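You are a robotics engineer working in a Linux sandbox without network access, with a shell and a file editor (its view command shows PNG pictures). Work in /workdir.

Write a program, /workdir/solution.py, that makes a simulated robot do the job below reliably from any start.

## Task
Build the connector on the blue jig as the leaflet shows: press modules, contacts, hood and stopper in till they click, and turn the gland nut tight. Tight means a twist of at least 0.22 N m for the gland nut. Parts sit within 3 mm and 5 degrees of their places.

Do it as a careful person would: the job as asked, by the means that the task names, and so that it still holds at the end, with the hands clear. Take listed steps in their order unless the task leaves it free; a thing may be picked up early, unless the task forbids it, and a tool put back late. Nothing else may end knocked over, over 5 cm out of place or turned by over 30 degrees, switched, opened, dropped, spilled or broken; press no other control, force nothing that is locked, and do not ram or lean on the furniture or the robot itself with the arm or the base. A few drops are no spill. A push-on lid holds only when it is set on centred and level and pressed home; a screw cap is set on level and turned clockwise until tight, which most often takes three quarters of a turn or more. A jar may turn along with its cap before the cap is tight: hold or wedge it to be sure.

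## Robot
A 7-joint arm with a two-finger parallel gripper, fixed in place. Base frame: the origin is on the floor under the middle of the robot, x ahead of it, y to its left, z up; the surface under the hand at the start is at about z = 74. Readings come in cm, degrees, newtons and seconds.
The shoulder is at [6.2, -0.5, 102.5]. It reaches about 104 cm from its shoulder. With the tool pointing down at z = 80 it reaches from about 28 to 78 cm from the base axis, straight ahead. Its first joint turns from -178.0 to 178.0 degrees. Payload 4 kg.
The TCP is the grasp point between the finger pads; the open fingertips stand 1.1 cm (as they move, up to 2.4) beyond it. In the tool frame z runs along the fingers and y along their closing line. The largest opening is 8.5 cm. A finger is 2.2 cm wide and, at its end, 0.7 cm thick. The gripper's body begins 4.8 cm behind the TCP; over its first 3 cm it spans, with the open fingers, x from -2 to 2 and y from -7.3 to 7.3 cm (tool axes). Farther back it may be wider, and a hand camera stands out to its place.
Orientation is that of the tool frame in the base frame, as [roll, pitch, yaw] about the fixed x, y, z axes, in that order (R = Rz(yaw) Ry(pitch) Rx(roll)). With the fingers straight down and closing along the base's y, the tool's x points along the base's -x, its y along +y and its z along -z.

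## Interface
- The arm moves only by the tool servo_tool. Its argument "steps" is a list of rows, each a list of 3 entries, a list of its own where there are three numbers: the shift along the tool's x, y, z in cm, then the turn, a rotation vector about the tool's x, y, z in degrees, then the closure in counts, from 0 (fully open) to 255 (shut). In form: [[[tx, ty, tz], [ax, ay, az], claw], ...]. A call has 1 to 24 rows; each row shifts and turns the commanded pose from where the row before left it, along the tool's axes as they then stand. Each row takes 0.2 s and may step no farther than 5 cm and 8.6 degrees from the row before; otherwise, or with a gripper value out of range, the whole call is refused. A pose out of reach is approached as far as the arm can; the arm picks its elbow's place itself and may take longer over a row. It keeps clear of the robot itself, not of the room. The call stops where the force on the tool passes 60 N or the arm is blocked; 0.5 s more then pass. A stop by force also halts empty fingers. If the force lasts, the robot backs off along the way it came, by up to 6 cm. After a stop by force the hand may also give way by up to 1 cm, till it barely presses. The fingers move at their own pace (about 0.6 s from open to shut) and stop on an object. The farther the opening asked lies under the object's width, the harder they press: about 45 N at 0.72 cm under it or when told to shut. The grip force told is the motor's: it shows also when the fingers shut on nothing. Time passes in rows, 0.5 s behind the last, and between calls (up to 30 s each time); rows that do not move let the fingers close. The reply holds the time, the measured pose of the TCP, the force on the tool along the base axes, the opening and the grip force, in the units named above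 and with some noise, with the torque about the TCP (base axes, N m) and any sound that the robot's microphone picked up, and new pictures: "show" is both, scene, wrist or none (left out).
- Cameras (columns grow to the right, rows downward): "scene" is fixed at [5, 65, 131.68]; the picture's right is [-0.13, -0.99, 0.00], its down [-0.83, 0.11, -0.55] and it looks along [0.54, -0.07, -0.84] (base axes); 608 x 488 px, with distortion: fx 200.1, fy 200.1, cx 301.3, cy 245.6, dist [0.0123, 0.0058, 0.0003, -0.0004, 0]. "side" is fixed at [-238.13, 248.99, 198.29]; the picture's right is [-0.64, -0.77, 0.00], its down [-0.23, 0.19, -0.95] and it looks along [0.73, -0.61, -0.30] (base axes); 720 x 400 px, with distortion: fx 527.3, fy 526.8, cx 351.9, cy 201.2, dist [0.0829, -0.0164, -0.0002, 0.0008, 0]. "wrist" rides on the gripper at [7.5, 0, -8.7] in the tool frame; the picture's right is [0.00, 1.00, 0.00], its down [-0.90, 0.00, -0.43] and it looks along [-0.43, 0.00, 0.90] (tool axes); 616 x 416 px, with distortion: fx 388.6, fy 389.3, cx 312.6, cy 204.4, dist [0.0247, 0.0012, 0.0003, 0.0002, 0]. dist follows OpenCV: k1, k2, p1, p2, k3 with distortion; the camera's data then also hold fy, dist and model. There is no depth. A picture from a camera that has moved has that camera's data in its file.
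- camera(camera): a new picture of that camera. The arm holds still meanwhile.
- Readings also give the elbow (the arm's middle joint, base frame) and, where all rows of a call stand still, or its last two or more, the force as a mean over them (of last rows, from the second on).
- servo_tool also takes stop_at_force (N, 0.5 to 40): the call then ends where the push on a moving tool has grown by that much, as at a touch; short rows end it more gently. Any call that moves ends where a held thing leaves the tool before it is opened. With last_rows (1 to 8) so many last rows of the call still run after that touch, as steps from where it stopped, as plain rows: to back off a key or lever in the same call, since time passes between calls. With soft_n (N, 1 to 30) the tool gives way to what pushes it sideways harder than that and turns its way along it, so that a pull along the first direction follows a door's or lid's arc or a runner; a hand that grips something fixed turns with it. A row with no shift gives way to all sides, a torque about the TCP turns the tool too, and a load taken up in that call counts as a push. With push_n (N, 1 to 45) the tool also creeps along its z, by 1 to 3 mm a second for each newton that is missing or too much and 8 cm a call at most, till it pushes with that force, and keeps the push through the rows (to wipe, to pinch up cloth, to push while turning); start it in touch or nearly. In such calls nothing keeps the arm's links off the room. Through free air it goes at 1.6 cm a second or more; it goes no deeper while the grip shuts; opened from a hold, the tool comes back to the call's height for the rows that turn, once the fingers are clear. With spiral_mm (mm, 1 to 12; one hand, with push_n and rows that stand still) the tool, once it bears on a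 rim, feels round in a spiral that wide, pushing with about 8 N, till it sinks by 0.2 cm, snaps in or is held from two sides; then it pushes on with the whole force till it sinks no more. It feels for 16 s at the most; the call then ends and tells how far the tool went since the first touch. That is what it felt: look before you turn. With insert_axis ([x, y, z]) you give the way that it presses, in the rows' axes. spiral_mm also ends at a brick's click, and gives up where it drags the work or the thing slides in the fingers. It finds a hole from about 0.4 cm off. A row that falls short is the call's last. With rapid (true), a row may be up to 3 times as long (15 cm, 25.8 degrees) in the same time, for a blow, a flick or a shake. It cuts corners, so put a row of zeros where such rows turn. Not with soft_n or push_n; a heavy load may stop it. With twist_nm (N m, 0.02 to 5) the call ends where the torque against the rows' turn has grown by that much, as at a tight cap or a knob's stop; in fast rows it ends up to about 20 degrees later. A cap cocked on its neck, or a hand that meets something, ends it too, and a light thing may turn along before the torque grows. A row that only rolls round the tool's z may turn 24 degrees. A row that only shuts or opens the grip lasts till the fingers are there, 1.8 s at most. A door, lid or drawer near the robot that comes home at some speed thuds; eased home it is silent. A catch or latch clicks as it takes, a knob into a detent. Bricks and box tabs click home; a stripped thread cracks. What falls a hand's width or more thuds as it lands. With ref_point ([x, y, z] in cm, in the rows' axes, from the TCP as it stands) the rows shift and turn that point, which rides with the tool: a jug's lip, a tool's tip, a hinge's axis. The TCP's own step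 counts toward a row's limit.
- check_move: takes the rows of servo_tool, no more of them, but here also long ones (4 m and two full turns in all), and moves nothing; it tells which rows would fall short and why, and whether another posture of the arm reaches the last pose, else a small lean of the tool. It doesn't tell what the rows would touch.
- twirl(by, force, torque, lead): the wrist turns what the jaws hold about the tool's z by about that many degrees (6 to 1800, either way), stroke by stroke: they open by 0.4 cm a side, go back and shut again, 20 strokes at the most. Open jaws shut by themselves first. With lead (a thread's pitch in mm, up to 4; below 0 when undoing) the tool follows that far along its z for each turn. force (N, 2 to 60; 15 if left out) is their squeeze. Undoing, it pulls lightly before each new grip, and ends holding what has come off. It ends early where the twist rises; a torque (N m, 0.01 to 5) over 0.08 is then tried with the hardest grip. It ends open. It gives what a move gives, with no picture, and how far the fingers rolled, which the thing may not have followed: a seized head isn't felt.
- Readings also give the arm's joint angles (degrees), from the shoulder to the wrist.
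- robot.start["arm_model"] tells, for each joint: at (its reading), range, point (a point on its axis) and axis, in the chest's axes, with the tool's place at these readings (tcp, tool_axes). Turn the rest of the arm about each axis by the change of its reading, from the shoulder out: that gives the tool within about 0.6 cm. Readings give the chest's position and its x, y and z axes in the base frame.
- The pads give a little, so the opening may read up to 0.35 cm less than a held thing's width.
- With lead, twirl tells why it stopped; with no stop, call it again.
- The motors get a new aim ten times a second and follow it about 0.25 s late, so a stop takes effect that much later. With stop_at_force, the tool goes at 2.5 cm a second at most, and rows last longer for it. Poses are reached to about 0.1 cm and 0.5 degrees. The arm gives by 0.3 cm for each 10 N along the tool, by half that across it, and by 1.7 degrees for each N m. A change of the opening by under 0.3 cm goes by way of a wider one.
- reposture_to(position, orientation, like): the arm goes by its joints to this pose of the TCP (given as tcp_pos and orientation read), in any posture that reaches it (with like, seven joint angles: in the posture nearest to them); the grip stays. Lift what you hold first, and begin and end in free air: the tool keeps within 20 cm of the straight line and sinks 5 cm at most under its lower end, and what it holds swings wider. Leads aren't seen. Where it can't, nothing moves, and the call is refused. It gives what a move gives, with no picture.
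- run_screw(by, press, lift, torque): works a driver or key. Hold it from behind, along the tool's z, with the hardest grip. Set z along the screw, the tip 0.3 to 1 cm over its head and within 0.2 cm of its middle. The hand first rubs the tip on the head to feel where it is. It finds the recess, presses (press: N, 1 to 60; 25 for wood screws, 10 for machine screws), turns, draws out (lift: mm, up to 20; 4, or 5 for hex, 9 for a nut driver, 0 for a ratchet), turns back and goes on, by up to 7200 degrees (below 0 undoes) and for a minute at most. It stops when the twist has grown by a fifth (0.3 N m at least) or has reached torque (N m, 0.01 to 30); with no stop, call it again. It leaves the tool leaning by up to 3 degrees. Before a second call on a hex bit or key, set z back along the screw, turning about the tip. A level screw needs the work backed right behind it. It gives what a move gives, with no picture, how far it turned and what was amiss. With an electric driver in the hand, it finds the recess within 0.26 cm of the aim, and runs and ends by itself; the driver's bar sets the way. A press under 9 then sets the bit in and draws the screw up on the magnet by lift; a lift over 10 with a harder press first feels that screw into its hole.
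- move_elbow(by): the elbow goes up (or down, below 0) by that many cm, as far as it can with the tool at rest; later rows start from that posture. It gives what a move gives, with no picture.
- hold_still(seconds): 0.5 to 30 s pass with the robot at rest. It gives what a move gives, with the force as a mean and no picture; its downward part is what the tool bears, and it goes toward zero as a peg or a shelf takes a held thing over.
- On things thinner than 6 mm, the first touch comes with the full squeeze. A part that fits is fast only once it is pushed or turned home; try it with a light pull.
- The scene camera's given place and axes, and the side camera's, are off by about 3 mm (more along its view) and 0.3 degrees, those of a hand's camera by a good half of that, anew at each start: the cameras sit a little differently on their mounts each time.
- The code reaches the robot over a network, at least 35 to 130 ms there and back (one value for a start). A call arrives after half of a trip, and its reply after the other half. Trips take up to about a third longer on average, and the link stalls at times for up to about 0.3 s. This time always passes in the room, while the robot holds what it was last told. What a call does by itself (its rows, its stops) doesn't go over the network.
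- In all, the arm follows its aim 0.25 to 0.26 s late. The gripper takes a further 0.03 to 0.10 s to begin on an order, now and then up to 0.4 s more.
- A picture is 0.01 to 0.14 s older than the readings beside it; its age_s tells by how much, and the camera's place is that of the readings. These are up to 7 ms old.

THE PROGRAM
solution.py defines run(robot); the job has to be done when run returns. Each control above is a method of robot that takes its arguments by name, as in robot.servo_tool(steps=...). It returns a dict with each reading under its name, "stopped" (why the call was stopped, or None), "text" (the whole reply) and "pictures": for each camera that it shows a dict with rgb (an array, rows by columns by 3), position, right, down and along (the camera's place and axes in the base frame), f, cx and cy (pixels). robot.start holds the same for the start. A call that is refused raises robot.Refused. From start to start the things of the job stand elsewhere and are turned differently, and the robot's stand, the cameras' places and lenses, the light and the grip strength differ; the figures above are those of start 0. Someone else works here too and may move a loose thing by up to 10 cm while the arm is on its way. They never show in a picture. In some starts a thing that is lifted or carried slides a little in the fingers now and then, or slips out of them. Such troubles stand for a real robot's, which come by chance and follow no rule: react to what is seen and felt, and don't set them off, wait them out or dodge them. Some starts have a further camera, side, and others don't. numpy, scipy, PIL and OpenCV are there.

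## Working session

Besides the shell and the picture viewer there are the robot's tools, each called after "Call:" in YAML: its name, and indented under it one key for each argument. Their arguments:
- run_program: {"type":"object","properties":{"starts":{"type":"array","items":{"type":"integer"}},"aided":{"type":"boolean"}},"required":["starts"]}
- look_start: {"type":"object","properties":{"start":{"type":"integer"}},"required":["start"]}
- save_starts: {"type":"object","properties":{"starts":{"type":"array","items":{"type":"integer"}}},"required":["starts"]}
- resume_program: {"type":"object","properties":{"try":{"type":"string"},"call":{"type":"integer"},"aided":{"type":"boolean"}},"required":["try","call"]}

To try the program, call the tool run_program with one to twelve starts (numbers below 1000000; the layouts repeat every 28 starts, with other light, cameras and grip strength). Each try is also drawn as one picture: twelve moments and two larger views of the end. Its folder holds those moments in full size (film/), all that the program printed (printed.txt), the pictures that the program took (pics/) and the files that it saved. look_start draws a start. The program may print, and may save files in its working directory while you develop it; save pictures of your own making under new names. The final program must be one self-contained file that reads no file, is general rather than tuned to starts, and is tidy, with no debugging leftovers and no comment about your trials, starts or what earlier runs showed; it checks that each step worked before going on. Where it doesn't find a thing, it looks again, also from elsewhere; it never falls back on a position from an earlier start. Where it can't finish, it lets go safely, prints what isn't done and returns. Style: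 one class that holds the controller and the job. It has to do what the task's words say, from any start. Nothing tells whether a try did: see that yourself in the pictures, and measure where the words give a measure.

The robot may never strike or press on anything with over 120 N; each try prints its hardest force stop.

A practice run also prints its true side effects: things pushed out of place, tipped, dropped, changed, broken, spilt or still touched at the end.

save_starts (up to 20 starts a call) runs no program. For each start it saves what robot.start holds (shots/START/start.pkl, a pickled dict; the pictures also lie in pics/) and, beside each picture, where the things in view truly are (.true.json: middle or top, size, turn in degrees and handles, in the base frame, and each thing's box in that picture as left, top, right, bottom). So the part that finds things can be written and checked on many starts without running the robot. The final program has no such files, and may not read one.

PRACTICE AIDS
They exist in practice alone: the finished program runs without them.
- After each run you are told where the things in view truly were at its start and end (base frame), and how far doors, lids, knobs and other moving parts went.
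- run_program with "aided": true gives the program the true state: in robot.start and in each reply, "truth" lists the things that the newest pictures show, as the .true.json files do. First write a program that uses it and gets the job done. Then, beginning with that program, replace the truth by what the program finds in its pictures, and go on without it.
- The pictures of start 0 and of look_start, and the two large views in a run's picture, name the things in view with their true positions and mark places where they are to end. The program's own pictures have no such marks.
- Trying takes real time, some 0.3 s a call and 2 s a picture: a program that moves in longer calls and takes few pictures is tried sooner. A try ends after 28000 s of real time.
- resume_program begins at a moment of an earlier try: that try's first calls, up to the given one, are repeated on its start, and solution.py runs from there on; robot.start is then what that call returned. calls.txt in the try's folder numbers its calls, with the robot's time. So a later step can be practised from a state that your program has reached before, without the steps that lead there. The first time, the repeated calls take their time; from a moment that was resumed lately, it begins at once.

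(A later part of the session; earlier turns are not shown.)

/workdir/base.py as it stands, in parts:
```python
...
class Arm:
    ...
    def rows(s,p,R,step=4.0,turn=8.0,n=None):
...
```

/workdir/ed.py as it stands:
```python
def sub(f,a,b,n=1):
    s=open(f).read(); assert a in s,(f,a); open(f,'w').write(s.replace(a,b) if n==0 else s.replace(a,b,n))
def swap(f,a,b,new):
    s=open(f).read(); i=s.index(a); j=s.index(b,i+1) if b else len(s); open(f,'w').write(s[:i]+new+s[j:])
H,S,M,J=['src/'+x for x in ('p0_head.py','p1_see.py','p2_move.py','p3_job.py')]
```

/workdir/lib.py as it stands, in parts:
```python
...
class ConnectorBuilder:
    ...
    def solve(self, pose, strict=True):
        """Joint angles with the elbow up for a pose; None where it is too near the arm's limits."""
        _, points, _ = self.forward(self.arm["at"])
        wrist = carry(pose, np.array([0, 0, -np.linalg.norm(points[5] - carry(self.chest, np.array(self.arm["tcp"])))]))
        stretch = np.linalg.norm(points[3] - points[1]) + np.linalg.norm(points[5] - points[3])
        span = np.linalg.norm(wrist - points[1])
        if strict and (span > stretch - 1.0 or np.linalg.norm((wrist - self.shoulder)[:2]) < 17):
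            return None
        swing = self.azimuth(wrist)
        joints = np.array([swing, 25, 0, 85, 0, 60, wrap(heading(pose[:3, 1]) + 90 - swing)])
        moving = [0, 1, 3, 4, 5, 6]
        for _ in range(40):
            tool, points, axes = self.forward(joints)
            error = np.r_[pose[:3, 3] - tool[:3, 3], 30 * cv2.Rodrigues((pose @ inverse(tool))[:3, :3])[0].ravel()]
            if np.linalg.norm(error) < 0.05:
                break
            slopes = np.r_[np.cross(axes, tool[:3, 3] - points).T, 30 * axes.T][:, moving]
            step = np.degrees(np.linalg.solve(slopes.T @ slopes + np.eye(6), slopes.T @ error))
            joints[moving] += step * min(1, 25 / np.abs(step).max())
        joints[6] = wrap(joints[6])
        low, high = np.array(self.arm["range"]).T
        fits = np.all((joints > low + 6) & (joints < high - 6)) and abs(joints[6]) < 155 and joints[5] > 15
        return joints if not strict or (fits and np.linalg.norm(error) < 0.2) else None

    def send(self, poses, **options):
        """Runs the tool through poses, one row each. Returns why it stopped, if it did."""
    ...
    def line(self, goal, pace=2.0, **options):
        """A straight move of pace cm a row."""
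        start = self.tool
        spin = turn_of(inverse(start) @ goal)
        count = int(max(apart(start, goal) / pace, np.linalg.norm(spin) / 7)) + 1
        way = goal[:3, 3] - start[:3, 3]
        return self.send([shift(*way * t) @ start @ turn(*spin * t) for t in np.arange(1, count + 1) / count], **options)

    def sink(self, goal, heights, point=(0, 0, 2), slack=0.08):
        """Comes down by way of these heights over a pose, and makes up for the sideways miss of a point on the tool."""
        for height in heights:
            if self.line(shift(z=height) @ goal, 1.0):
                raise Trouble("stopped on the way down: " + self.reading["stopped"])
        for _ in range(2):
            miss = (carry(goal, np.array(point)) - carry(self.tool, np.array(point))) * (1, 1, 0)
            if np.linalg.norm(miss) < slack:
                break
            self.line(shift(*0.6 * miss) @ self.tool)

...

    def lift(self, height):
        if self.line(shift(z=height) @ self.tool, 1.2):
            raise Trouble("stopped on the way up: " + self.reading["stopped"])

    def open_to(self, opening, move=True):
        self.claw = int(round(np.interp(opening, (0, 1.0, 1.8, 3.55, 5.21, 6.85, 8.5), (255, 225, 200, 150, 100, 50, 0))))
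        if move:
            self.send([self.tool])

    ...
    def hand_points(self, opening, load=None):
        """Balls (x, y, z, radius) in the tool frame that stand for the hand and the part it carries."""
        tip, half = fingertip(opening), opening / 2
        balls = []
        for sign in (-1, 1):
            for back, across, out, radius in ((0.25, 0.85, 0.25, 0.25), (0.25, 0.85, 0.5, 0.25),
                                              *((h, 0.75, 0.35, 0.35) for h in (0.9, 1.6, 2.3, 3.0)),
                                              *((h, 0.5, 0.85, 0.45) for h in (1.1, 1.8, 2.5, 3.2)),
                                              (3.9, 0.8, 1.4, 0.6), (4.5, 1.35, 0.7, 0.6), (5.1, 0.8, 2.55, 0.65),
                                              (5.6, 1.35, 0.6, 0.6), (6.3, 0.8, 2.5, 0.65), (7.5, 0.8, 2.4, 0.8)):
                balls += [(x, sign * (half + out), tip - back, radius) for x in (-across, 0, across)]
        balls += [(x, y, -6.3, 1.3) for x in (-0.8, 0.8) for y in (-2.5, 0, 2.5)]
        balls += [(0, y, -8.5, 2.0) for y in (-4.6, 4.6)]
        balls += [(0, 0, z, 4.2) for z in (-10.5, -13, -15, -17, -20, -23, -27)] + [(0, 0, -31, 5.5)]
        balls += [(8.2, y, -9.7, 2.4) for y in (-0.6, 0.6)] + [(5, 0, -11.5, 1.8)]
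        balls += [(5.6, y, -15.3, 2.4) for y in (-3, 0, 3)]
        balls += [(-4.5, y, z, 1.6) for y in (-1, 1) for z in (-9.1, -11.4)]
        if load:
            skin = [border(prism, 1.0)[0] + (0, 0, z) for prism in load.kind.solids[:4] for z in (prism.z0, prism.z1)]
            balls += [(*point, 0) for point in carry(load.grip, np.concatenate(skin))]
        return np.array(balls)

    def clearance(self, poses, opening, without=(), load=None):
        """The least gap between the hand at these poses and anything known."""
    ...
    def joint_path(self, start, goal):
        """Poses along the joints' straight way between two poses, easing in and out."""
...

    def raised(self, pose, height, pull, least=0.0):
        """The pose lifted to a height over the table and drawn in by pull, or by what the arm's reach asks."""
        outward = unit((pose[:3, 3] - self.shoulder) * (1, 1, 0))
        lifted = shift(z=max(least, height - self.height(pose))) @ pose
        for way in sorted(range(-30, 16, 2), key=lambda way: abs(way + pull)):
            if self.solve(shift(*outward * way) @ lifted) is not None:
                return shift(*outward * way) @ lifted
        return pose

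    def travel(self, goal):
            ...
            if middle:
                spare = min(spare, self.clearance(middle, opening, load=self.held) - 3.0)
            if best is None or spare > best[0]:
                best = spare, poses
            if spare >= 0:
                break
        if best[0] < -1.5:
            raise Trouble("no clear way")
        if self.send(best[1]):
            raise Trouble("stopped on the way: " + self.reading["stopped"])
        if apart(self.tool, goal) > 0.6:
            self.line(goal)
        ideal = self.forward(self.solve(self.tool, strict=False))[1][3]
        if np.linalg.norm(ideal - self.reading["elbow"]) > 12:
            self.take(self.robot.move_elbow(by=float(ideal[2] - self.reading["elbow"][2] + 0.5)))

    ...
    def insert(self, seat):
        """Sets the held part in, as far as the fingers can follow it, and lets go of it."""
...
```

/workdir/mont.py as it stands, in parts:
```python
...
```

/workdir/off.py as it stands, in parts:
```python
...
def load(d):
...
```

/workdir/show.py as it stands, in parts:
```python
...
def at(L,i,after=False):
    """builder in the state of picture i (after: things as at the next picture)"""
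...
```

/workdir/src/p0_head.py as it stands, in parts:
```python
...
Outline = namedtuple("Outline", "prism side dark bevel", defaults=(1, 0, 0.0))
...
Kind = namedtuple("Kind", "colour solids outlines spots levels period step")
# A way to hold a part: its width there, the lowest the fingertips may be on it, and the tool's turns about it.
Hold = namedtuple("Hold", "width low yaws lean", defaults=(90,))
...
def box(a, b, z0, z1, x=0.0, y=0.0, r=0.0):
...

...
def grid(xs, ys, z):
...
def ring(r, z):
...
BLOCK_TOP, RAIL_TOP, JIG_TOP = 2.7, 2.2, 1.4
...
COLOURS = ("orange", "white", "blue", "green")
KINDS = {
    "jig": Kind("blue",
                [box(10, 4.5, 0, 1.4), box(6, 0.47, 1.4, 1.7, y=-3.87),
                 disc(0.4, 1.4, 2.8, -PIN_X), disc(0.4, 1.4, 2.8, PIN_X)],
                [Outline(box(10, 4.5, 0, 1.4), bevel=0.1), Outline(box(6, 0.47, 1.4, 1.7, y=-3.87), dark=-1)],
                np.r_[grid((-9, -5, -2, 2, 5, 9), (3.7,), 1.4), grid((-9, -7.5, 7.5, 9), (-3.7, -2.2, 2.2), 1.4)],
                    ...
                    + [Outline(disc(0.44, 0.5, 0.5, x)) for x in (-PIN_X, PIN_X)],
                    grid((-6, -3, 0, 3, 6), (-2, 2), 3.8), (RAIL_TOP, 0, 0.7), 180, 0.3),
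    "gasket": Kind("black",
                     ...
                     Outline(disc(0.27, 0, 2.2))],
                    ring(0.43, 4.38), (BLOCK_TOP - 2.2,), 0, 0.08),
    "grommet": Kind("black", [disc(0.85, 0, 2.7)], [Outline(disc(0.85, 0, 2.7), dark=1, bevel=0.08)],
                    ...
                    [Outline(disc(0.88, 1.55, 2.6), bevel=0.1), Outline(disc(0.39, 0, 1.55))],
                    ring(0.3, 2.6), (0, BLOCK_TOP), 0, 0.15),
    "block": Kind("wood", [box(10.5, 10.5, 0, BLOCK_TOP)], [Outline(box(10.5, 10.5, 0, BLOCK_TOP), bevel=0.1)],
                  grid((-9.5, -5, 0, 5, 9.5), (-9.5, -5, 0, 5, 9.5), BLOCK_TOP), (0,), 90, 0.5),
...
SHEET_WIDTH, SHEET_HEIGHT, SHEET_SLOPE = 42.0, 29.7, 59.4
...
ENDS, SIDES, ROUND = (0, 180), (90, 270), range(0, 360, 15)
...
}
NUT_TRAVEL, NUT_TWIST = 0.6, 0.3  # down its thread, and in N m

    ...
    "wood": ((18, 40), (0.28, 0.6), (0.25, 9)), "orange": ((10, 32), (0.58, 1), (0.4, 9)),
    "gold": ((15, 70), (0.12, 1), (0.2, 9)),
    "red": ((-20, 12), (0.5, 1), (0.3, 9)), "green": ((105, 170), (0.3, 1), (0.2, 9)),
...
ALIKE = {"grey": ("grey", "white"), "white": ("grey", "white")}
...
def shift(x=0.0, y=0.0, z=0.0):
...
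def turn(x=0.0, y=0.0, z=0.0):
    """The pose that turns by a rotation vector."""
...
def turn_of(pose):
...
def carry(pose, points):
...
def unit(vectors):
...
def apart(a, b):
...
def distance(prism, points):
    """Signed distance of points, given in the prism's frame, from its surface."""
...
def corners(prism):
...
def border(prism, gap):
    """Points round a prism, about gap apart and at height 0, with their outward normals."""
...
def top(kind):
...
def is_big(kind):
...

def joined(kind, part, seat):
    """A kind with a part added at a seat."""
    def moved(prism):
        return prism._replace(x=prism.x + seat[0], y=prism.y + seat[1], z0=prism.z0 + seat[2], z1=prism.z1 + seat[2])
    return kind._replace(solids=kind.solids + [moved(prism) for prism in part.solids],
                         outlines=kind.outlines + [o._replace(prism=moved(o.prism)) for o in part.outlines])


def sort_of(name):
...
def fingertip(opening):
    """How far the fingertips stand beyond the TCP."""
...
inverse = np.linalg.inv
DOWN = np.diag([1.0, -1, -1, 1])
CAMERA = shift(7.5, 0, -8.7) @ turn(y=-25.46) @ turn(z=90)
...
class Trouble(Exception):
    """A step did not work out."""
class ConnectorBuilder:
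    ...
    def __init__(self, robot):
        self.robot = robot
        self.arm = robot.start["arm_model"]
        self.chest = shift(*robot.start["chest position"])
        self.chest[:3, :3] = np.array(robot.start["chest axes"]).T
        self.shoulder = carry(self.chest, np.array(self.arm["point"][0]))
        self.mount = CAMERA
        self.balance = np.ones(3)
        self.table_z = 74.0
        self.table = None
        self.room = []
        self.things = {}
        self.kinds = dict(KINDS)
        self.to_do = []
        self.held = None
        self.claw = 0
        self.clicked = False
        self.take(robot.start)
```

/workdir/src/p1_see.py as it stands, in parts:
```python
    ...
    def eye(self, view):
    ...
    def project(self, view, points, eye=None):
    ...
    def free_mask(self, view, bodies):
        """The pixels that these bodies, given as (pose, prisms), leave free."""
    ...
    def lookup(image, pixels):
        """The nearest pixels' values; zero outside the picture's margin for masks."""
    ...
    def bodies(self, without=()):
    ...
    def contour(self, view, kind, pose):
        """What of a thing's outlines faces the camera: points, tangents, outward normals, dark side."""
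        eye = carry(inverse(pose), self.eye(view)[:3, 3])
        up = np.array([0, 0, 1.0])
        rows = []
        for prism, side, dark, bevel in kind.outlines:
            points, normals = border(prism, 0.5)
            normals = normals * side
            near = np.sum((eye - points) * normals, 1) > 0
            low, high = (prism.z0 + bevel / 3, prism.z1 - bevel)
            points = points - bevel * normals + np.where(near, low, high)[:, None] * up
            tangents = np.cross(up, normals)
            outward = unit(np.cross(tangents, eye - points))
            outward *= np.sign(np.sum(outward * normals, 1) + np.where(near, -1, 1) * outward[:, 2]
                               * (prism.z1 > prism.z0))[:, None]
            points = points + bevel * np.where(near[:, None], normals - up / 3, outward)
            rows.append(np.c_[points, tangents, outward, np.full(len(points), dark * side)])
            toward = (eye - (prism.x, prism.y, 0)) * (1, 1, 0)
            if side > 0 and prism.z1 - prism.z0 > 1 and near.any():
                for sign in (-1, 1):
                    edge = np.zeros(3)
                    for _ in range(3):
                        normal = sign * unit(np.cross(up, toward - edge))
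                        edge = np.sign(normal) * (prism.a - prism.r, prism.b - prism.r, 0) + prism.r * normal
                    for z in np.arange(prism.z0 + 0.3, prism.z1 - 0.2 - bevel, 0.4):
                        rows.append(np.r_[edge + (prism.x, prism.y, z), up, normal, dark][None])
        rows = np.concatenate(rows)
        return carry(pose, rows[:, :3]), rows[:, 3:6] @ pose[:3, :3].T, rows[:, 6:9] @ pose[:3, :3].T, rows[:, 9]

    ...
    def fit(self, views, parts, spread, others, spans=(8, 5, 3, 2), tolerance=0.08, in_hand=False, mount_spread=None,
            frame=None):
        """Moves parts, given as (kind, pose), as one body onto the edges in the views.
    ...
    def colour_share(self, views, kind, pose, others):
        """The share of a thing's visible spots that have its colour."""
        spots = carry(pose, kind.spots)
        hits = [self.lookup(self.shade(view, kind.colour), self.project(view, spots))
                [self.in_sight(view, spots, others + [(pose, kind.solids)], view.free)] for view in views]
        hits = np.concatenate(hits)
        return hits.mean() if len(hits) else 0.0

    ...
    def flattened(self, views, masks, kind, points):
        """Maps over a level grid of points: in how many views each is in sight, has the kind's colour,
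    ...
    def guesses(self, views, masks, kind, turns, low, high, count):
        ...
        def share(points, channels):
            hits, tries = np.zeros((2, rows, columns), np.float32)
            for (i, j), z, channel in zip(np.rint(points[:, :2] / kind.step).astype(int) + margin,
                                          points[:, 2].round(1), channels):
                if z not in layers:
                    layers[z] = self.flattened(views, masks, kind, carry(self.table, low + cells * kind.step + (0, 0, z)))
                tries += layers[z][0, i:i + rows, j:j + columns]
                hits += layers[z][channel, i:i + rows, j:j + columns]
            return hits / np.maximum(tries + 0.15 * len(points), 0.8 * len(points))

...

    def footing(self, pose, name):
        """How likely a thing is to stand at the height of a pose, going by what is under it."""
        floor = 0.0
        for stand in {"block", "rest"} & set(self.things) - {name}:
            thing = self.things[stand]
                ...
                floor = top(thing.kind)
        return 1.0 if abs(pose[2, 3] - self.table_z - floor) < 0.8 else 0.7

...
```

View /workdir/tmp/a.png

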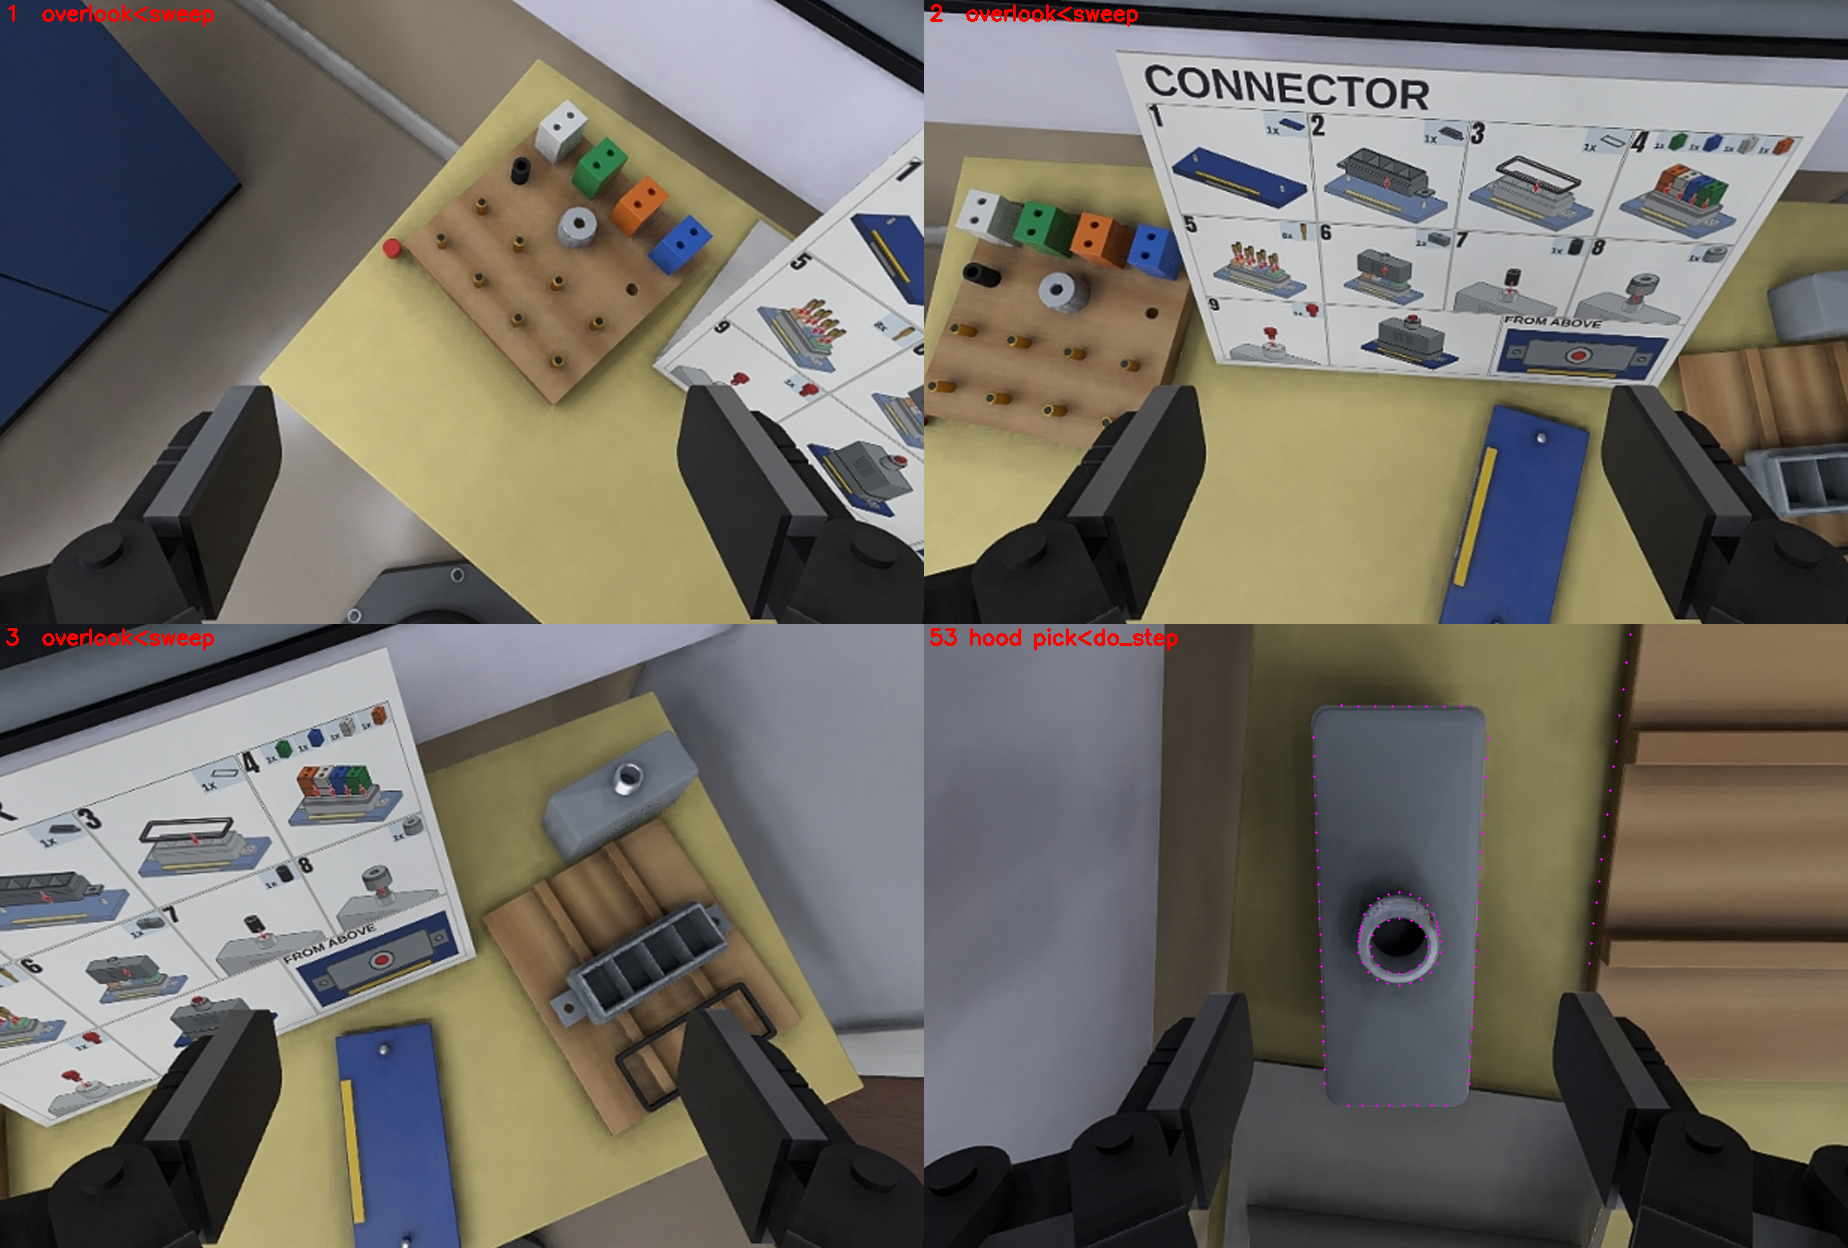

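```bash
cd /workdir && cp -r src src_028 && cat > e4.py <<'E'
exec(open('ed.py').read())
# ---------- head
swap(H,'# A way to hold a part:','\n\ndef box','''# A way to hold a part: its width there, the lowest the fingertips may be on it, the tool's turns about it,
# and the most that the tool may lean.
Hold = namedtuple("Hold", "width low yaws lean", defaults=(180,))
# How a part goes in: its holds (the best first) when it stands and when it lies on a side; how far over its
# seat it may first touch, and from how far over it it stands by itself; whether it clicks; its turns on the seat.
Fitting = namedtuple("Fitting", "holds side_holds mouth stands clicks yaws")
''')
sub(H,'(RAIL_TOP, 0, 0.7), 180, 0.3),','(RAIL_TOP, 0, 0.7, JIG_TOP), 180, 0.3),')
sub(H,'ring(0.43, 4.38), (BLOCK_TOP - 2.2,), 0, 0.08),','np.r_[ring(0.43, 4.38), ring(0.5, 3.8), ring(0.5, 3.0)], (BLOCK_TOP - 2.2,), 0, 0.12),')
sub(H,'(0, BLOCK_TOP), 0, 0.15),\n    "block"','(0, BLOCK_TOP - 1.55, BLOCK_TOP), 0, 0.15),\n    "block"')
swap(H,'LEANS = ','NUT_TRAVEL','''LEANS, ROLLS, MOST_SLANT = (0, 8, -8, 16, -16, 24, -24, 31, -31, 38), (0, 10, -10, 18, -18), 56
FITTINGS = {
    "housing": Fitting([Hold(5.4, 0.6, ENDS), Hold(0.15, 1.1, SIDES, 8), Hold(4.36, 2.55, ENDS)],
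                       [Hold(0.15, 2.45, SIDES, 50)], 1.4, 0.3, False, (0,)),
    "gasket": Fitting([Hold(5.62, -0.7, ENDS), Hold(5.62, 0.2, ENDS)], [], 1.4, 0.8, False, ENDS),
    "contact": Fitting([Hold(1.0, 2.45, ROUND), Hold(1.0, 3.2, ROUND)], [Hold(1.0, 1.85, ROUND)],
                       2.2, 1.0, True, SIDES),
    "hood": Fitting([Hold(5.3, 3.0, ENDS), Hold(5.3, 4.2, ENDS), Hold(2.5, 6.5, ROUND)], [Hold(2.5, 6.5, ROUND)],
                    2.1, 0.3, True, ENDS),
    "grommet": Fitting([Hold(1.7, 0.9, ROUND), Hold(1.7, 1.8, ROUND)], [Hold(1.7, 0.8, ROUND)],
                       1.6, 0.95, False, ROUND),
    "nut": Fitting([Hold(3.45, 0.4, ROUND)], [Hold(3.45, 0.3, ROUND)], 1.6, 0.25, False, ROUND),
    "stopper": Fitting([Hold(1.8, 1.1, ROUND), Hold(1.8, 1.7, ROUND)], [Hold(1.8, 0.85, ROUND)],
                       1.55, 0.8, True, ROUND),
    **{colour: Fitting([Hold(3.64, 2.2, ENDS), Hold(2.84, 2.8, SIDES), Hold(3.64, 3.4, ENDS)],
                       [Hold(3.64, 2.4, ENDS), Hold(2.84, 2.6, SIDES)], 3.2, 2.1, True, ENDS) for colour in COLOURS},
}
''')
sub(H,'"gold": ((15, 70), (0.12, 1), (0.2, 9)),','"gold": ((24, 45), (0.54, 1), (0.2, 9)),')
sub(H,'''def joined(kind''','''def is_upright(pose):
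    return pose[2, 2] > 0.87


def flanks(kind):
    """Points on the sides of a kind."""
    return np.concatenate([border(prism, 1.5)[0] + (0, 0, prism.z0 + part * (prism.z1 - prism.z0))
                           for prism in kind.solids for part in (0.2, 0.8)])


def skin(kind):
    """Points along the upper and lower edges of a kind."""
    return np.concatenate([border(prism, 1.0)[0] + (0, 0, z) for prism in kind.solids for z in (prism.z0, prism.z1)])


def toppled(kind):
    """The poses in which a kind may lie on a side, each with the kind of boxes it then looks like from above."""
    for spin in (0, 90)[:1 + (kind.period > 0 and not is_big(kind))]:
        pose = turn(x=90) @ turn(z=spin) @ shift(z=-top(kind) / 2)
        pose[2, 3] = -carry(pose, skin(kind))[:, 2].min()
        boxes = []
        for prism in kind.solids:
            points = carry(pose, corners(prism))
            middle, half = points.mean(0), np.ptp(points, axis=0) / 2
            boxes.append(box(*half[:2], 0, middle[2] + half[2] - 0.7 * prism.r, *middle[:2]))
        spots = [grid(np.linspace(-0.5, 0.5, 3) * p.a + p.x, np.linspace(-0.6, 0.6, 3) * p.b + p.y, p.z1) for p in boxes]
        yield pose, kind._replace(outlines=[Outline(p) for p in boxes], spots=np.concatenate(spots), period=360)


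def joined(kind''')
sub(H,'DOWN = np.diag','UP = np.array([0, 0, 1.0])\nDOWN = np.diag')
sub(H,'''        self.kinds = dict(KINDS)
        self.to_do = []
''','''        self.kinds = dict(KINDS)
        self.fitted = []  # the parts that are home, with their seats
        self.astray = set()  # parts that may have fallen
        self.misses = []  # holds that did not work
''')
# ---------- seeing
swap(S,'        up = np.array([0, 0, 1.0])\n        rows = []','            toward = (eye','''        rows = []
        for prism, side, dark, bevel in kind.outlines:
            rim, normals = border(prism, 0.5)
            normals = normals * side
            near = np.sum((eye - rim) * normals, 1) > 0
            for end, z, rounding in ((1, prism.z1, bevel), (-1, prism.z0, 0)):
                points = rim - rounding * normals + (z - rounding) * UP
                tangents = np.cross(UP, normals)
                outward = unit(np.cross(tangents, eye - points))
                outward *= np.sign(np.sum(outward * (normals + end * UP), 1))[:, None]
                edge = np.c_[points + rounding * outward, tangents, outward, np.full(len(rim), dark * side)]
                rows.append(edge[near != (end * (eye[2] - z) > 0)])
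''')
sub(S,'normal = sign * unit(np.cross(up, toward - edge))','normal = sign * unit(np.cross(UP, toward - edge))')
sub(S,'(prism.x, prism.y, z), up, normal','(prism.x, prism.y, z), UP, normal')
sub(S,'''        spots = carry(pose, kind.spots)
        hits =''','''        spots = carry(pose, kind.spots if is_upright(pose) or kind.colour == "paper" else flanks(kind))
        hits =''')
swap(S,'    def footing(',None,'''    def floor(self, name, points, reach=0.0):
        """The height over the table of the highest stand within reach of each point."""
        heights = np.zeros(points.shape[:-1])
        for stand in {"block", "rest", "jig"} & set(self.things) - {name}:
            local = carry(inverse(self.things[stand].pose), points) * (1, 1, 0) + UP
            for prism in self.things[stand].kind.solids:
                heights = np.maximum(heights, prism.z1 * (distance(prism._replace(z0=0, z1=2), local) < reach))
        return heights

    def candidates(self, views, name, low, high, fallen):
        """Rough poses for a thing between two corners on the table, the likeliest first."""
        kind = self.kinds[sort_of(name)]
        rivals = [(thing.pose, thing.kind.solids) for other, thing in self.things.items() if other != name
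                  and (other == "leaflet" or kind.colour == "wood" or (other != "jig" or not fallen)
                       and thing.kind.colour in ALIKE.get(kind.colour, (kind.colour,)))]
        masks = [view.free & self.free_mask(view, rivals) for view in views]
        lies = [(np.eye(4), kind, kind.levels)]
        if fallen:
            area = carry(self.table, grid(*(np.arange(a, b, 1.0) for a, b in zip(low, high)), 0))
            levels, counts = np.unique(self.floor(name, area), return_counts=True)
            levels = {0, *levels[counts > 14]}
            lies = [(np.eye(4), kind, levels | set(kind.levels)), *((*lie, levels) for lie in toppled(kind))]
        found = []
        for lie, look, levels in lies:
            step = np.degrees(1.5 * kind.step / np.linalg.norm(look.spots[:, :2], axis=1).max())
            turns = [turn(z=yaw) for yaw in np.arange(0, look.period or 1, step)]
            if name == "leaflet":
                turns = [turn(z=yaw) @ turn(x=SHEET_SLOPE) for yaw in range(-120, -59, 2)]
            for level in levels:
                for rough, pose in self.guesses(views, masks, look, turns, np.r_[low, level], np.r_[high, level], 3):
                    floor = self.floor(name, pose[:3, 3], 3.5 * is_big(kind))
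                    stands = abs(floor - level) < 0.8 or (sort_of(name), floor) == ("contact", BLOCK_TOP)
                    found.append((rough * (1.0 if stands else 0.7), pose @ lie))
        return sorted(found, key=lambda guess: -guess[0])

    def find(self, views, name, around=None, radius=120.0, fallen=False):
        """Seeks a thing in views, all over the table or round a point, and notes it down if it is there."""
        kind, others = self.kinds[sort_of(name)], self.bodies([name])
        middle = np.zeros(2) if around is None else carry(inverse(self.table), around)[:2]
        guesses = self.candidates(views, name, np.maximum(middle - radius, -self.table_size / 2),
                                  np.minimum(middle + radius, self.table_size / 2), fallen)
        best = None
        for rough, pose in guesses[:8 if fallen else 4]:
            if best and rough < 0.6 * guesses[0][0] and best.score > 0.5 + 0.2 * fallen:
                break
            near = self.showing(views, kind, pose)
            pose, match = (self.refine_fallen if fallen else self.refine)(near, name, pose, others)
            score = match * self.colour_share(near, kind, pose, others) if near else 0
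            merit = score if fallen else score ** 2 * rough
            if score > 0.4 and (not best or merit > best.merit):
                best = SimpleNamespace(kind=kind, pose=pose, score=score, merit=merit)
        if best:
            along = self.things[name].pose[:3, 0] if name in self.things else -self.table[:3, 1]
            if kind.period == 180 and best.pose[:3, 0] @ along < 0:
                best.pose = best.pose @ turn(z=180)
            self.things[name] = best
        return bool(best)

    def showing(self, views, kind, pose):
        """The views that take in a good part of a thing."""
        spots = carry(pose, kind.spots)
        return [view for view in views if self.lookup(view.free, self.project(view, spots)).mean() > 0.3]

    def refine(self, views, name, pose, others):
        """Fits a thing that stands level; housing and hood may also lean on something."""
        kind = self.kinds[sort_of(name)]
        spread = (1, 1, 0, 0, 0, 10 if kind.period or not is_upright(pose) else 0)
        spans, tolerance = ((8, 5, 3, 2), 0.1) if kind.step < 0.5 else ((13, 8, 5, 4), 0.5 * kind.step)
        result = self.fit(views, [(kind, pose)], spread, others, spans, tolerance, frame=shift(*pose[:3, 3]))
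        if name in ("housing", "hood") and len(views) > 1:
            leaning = self.fit(views, [(kind, pose)], (1, 1, 1, 8, 8, 10), others, (13, 10, 8, 6, 4, 3, 2), tolerance)
            if leaning.match > result.match + 0.04 and np.linalg.norm(leaning.change[3:5]) > 1.5:
                result = leaning
        return result.motion @ pose, result.match

    def refine_fallen(self, views, name, pose, others):
        """Fits a part that may lie flat or lean on something, either end up. It has to rest on something."""
        kind = self.kinds[sort_of(name)]
        frame = pose @ shift(z=top(kind) / 2)
        across = np.cross(UP, pose[:3, 2]) + 0.01 * pose[:3, 0]
        fits = [self.refine(views, name, pose, others)]
        for tilt in (0, 25, -25, 180)[:4 * (len(views) > 1)]:
            start = shift(*frame[:3, 3]) @ turn(*tilt * unit(across)) @ shift(*-frame[:3, 3]) @ pose
            start[2, 3] += carry(pose, skin(kind))[:, 2].min() - carry(start, skin(kind))[:, 2].min()
            if start[2, 2] > -0.9:
                result = self.fit(views, [(kind, start)], (1, 1, 1, 15, 15, 15), others, (13, 10, 8, 5, 3, 2), 0.1,
                                  frame=frame)
                fits.append((result.motion @ start, result.match - 0.04))
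        points = np.r_[skin(kind), flanks(kind)]
        gaps = [self.gap(self.room + others, carry(pose, points)).min() for pose, _ in fits]
        fits = [(pose, match * (1.0 if abs(gap) < 0.4 or (gap < 0 and pose[2, 2] > 0.99) else 0.6))
                for (pose, match), gap in zip(fits, gaps)]
        return max(fits, key=lambda fit: fit[1])
''')
sub(S,'''                    layers[z] = self.flattened(views, masks, kind, carry(self.table, low + cells * kind.step + (0, 0, z)))
''','''                    sheet = carry(self.table, low + cells * kind.step + z * UP)
                    layers[z] = self.flattened(views, masks, kind, sheet)
''')
# ---------- moving
swap(M,'    def sink(','    def lift(','''    def sink(self, goal, heights, point=(0, 0, 2), slack=0.08, way=UP):
        """Comes in by way of these heights over a pose, and makes up for the sideways miss of a point on the tool."""
        for height in heights:
            if self.line(shift(*height * way) @ goal, 1.0):
                raise Trouble("stopped on the way down: " + self.reading["stopped"])
        for _ in range(2):
            miss = carry(goal, np.array(point)) - carry(self.tool, np.array(point))
            miss -= (miss @ way) * way
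            if np.linalg.norm(miss) < slack:
                break
            self.line(shift(*0.6 * miss) @ self.tool)

    def over(self, goal, way=UP):
        return (self.tool - goal)[:3, 3] @ way

    def lower(self, goal, short, force, pace, way=UP):
        """Straight on till the tool is that short of a pose, or the push has grown to a force. Returns if it has."""
        return bool(self.line(shift(*(short - self.over(goal, way)) * way) @ self.tool, pace, stop_at_force=force))

''')
sub(M,'''        self.claw = int(round(np.interp(opening, (0, 1.0, 1.8, 3.55, 5.21, 6.85, 8.5), (255, 225, 200, 150, 100, 50, 0))))
''','''        self.claw = round(np.interp(opening, (0, 1.0, 1.8, 3.55, 5.21, 6.85, 8.5), (255, 225, 200, 150, 100, 50, 0)))
''')
sub(M,'''            skin = [border(prism, 1.0)[0] + (0, 0, z) for prism in load.kind.solids[:4] for z in (prism.z0, prism.z1)]
            balls += [(*point, 0) for point in carry(load.grip, np.concatenate(skin))]
''','''            balls += [(*point, 0) for point in carry(load.grip, skin(load.kind))]
''')
swap(M,'    def raised(','        if self.send(best[1])','''    def raised(self, pose, rise, pull=0.0, aside=0.0):
        """The pose lifted, set aside, and drawn in by pull or by what the arm's reach asks."""
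        outward = unit((pose[:3, 3] - self.shoulder) * (1, 1, 0))
        lifted = shift(*max(rise, 0) * UP + aside * np.cross(UP, outward)) @ pose
        for way in sorted(range(-30, 16, 2), key=lambda way: abs(way + pull)):
            if self.solve(shift(*outward * way) @ lifted) is not None:
                return shift(*outward * way) @ lifted
        return pose

    def travel(self, goal):
        """Goes to a pose in free air by a way that keeps clear of everything known."""
        opening = self.reading["grip_width"] if self.held else max(self.reading["grip_width"], 8.5 - self.claw / 31)
        ends = [self.tool, goal]
        need = min(self.clearance(ends, opening, load=self.held) - 0.2, 1.5)
        ways = list(product(((0, 0), (10, 0), (-10, 0), (0, 10), (0, -10)),
                            ((12, 0), (18, 0), (12, 10), (18, 10), (18, 20), (30, 6), (30, 20))))
        if np.linalg.norm((goal - self.tool)[:2, 3]) < 13:
            ways.insert(0, ((), (0, 0)))
        best = None
        for asides, (height, pull) in ways:
            stops = [self.raised(end, height - self.height(end), pull, aside) for end, aside in zip(ends, asides)]
            poses = [pose for a, b in zip([self.tool] + stops, stops + [goal]) if np.abs(a - b).max() > 1e-3
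                     for pose in self.joint_path(a, b)]
            if not poses:
                return
            middle = [pose for pose in poses if min(apart(pose, end) for end in ends) > 7]
            spare = self.clearance(poses, opening, load=self.held) - need
            if middle:
                spare = min(spare, self.clearance(middle, opening, load=self.held) / 3 - 1)
            if best is None or spare > best[0]:
                best = spare, poses
            if spare >= 0:
                break
        if best[0] < -0.7:
            raise Trouble("no clear way")
''')
sub(M,'''        wrist = carry(pose, np.array([0, 0, -np.linalg.norm(points[5] - carry(self.chest, np.array(self.arm["tcp"])))]))
''','''        wrist = carry(pose, -UP * np.linalg.norm(points[5] - carry(self.chest, np.array(self.arm["tcp"]))))
''')
sub(M,'''        return self.send([shift(*way * t) @ start @ turn(*spin * t) for t in np.arange(1, count + 1) / count], **options)
''','''        poses = [shift(*way * t) @ start @ turn(*spin * t) for t in np.arange(1, count + 1) / count]
        return self.send(poses, **options)
''')
E
python e4.py; grep -v '^  #' runs/028_start2/trace.txt | grep -v ' pic ' | tail -12 | cut -c1-170
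```

```text
 plan housing (5.4, 0.6) yaw 0 lean 0 cost 1.47
 track housing True m0.96 s0.63 [0.01 0.02 0.   0.   0.   0.07] [72.22  8.53 78.04] err [ 0.02  0.03 -0.06] yaw 0.0 tilt 0.0/0
 TROUBLE the fingers touched something beside the housing
 find housing True 0.92 [72.22  8.52 78.04] err [ 0.02  0.02 -0.06] yaw 0.0 tilt 0.0/0
 plan housing (5.4, 0.6) yaw 0 lean 0 cost 1.47
 track housing True m0.97 s0.64 [ 0.04  0.01  0.    0.    0.   -0.01] [72.25  8.5  78.04] err [ 0.05  0.   -0.06] yaw 0.0 tilt 0.0/0
 TROUBLE the fingers touched something beside the housing
 find housing True 0.89 [72.2   8.53 78.04] err [-0.    0.03 -0.06] yaw -0.0 tilt 0.0/0
 plan housing (5.4, 0.6) yaw 0 lean 0 cost 1.47
 track housing True m0.97 s0.64 [ 0.03  0.01  0.    0.    0.   -0.09] [72.23  8.52 78.04] err [ 0.03  0.02 -0.06] yaw -0.1 tilt 0.0/0
 TROUBLE the fingers touched something beside the housing
== CK 0 call 70 t=204.8 cpu=65
```

```bash
cd /workdir && grep -E 'stop_at_force' runs/028_start2/trace.txt | cut -c1-170; cat > t25.py <<'E'
from show import *
L=load('runs/028_start2')
i=[i for i,l in enumerate(L) if 'pick' in l['tag']][0]
b,v=at(L,i)
for n in ('hood','housing','gasket'):
    t=b.things[n]; print(n,carry(t.pose,np.array([0,0,top(t.kind)/2])).round(2),turn_of(t.pose).round(1))
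print({t['name']:(t['centre'],t['yaw'],t['tilt']) for l in L[:i+1] for t in l['truth'] if 'hood' in t['name'] or 'gasket' in t['name']})
hand=shift(z=.6)@DOWN@shift(z=-fingertip(5.4))
for z in (0,.7,1.5):
    p=shift(z=z)@b.things['housing'].pose@hand; B=b.hand_points(6.8)
    for n in ('hood','gasket'):
        g=b.gap([(b.things[n].pose,b.things[n].kind.solids)],carry(p,B[:,:3]))-B[:,3]; k=g.argmin(); print(z,p[2,3].round(2),n,g[k].round(2),B[k].round(2))
E
python t25.py
```

```text
  #38 servo 11 {'stop_at_force': 6} p[72.21, 8.52, 79.61] f[0.5, 0.1, 0.6] tq0.01 w6.84 j3 -17.3 j7 -50.7 stopped in row 11: TOUCH  
  #48 servo 11 {'stop_at_force': 6} p[72.24, 8.51, 79.69] f[-0.6, -0.8, 0.0] tq0.0 w6.81 j3 -17.8 j7 -50.8 stopped in row 11: TOUCH  
  #58 servo 11 {'stop_at_force': 6} p[72.23, 8.51, 79.64] f[-0.3, -1.4, 0.0] tq0.01 w6.79 j3 -18.1 j7 -51.2 stopped in row 11: TOUCH  
  #68 servo 11 {'stop_at_force': 6} p[72.25, 8.43, 79.49] f[-0.6, -1.0, 0.2] tq-0.01 w6.82 j3 -18.4 j7 -51.0 stopped in row 11: TOUCH  
hood [77.68 15.76 78.73] [  0.    0.  -40.3]
housing [72.23  8.53 78.04] [  0.   0. -36.]
gasket [67.24  1.58 76.55] [  0.    0.  -36.1]
{'housing gasket': ([67.2, 1.6, 76.5], -36.0, 0), 'connector hood': ([77.3, 15.5, 80.2], -36.0, 0)}
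0 78.74 hood 0.5 [  0.    0.  -31.    5.5]
0 78.74 gasket 0.5 [  0.    0.  -31.    5.5]
0.7 79.44 hood 0.5 [  0.    0.  -31.    5.5]
0.7 79.44 gasket 0.5 [  0.    0.  -31.    5.5]
1.5 80.24 hood 0.5 [  0.    0.  -31.    5.5]
1.5 80.24 gasket 0.5 [  0.    0.  -31.    5.5]
```

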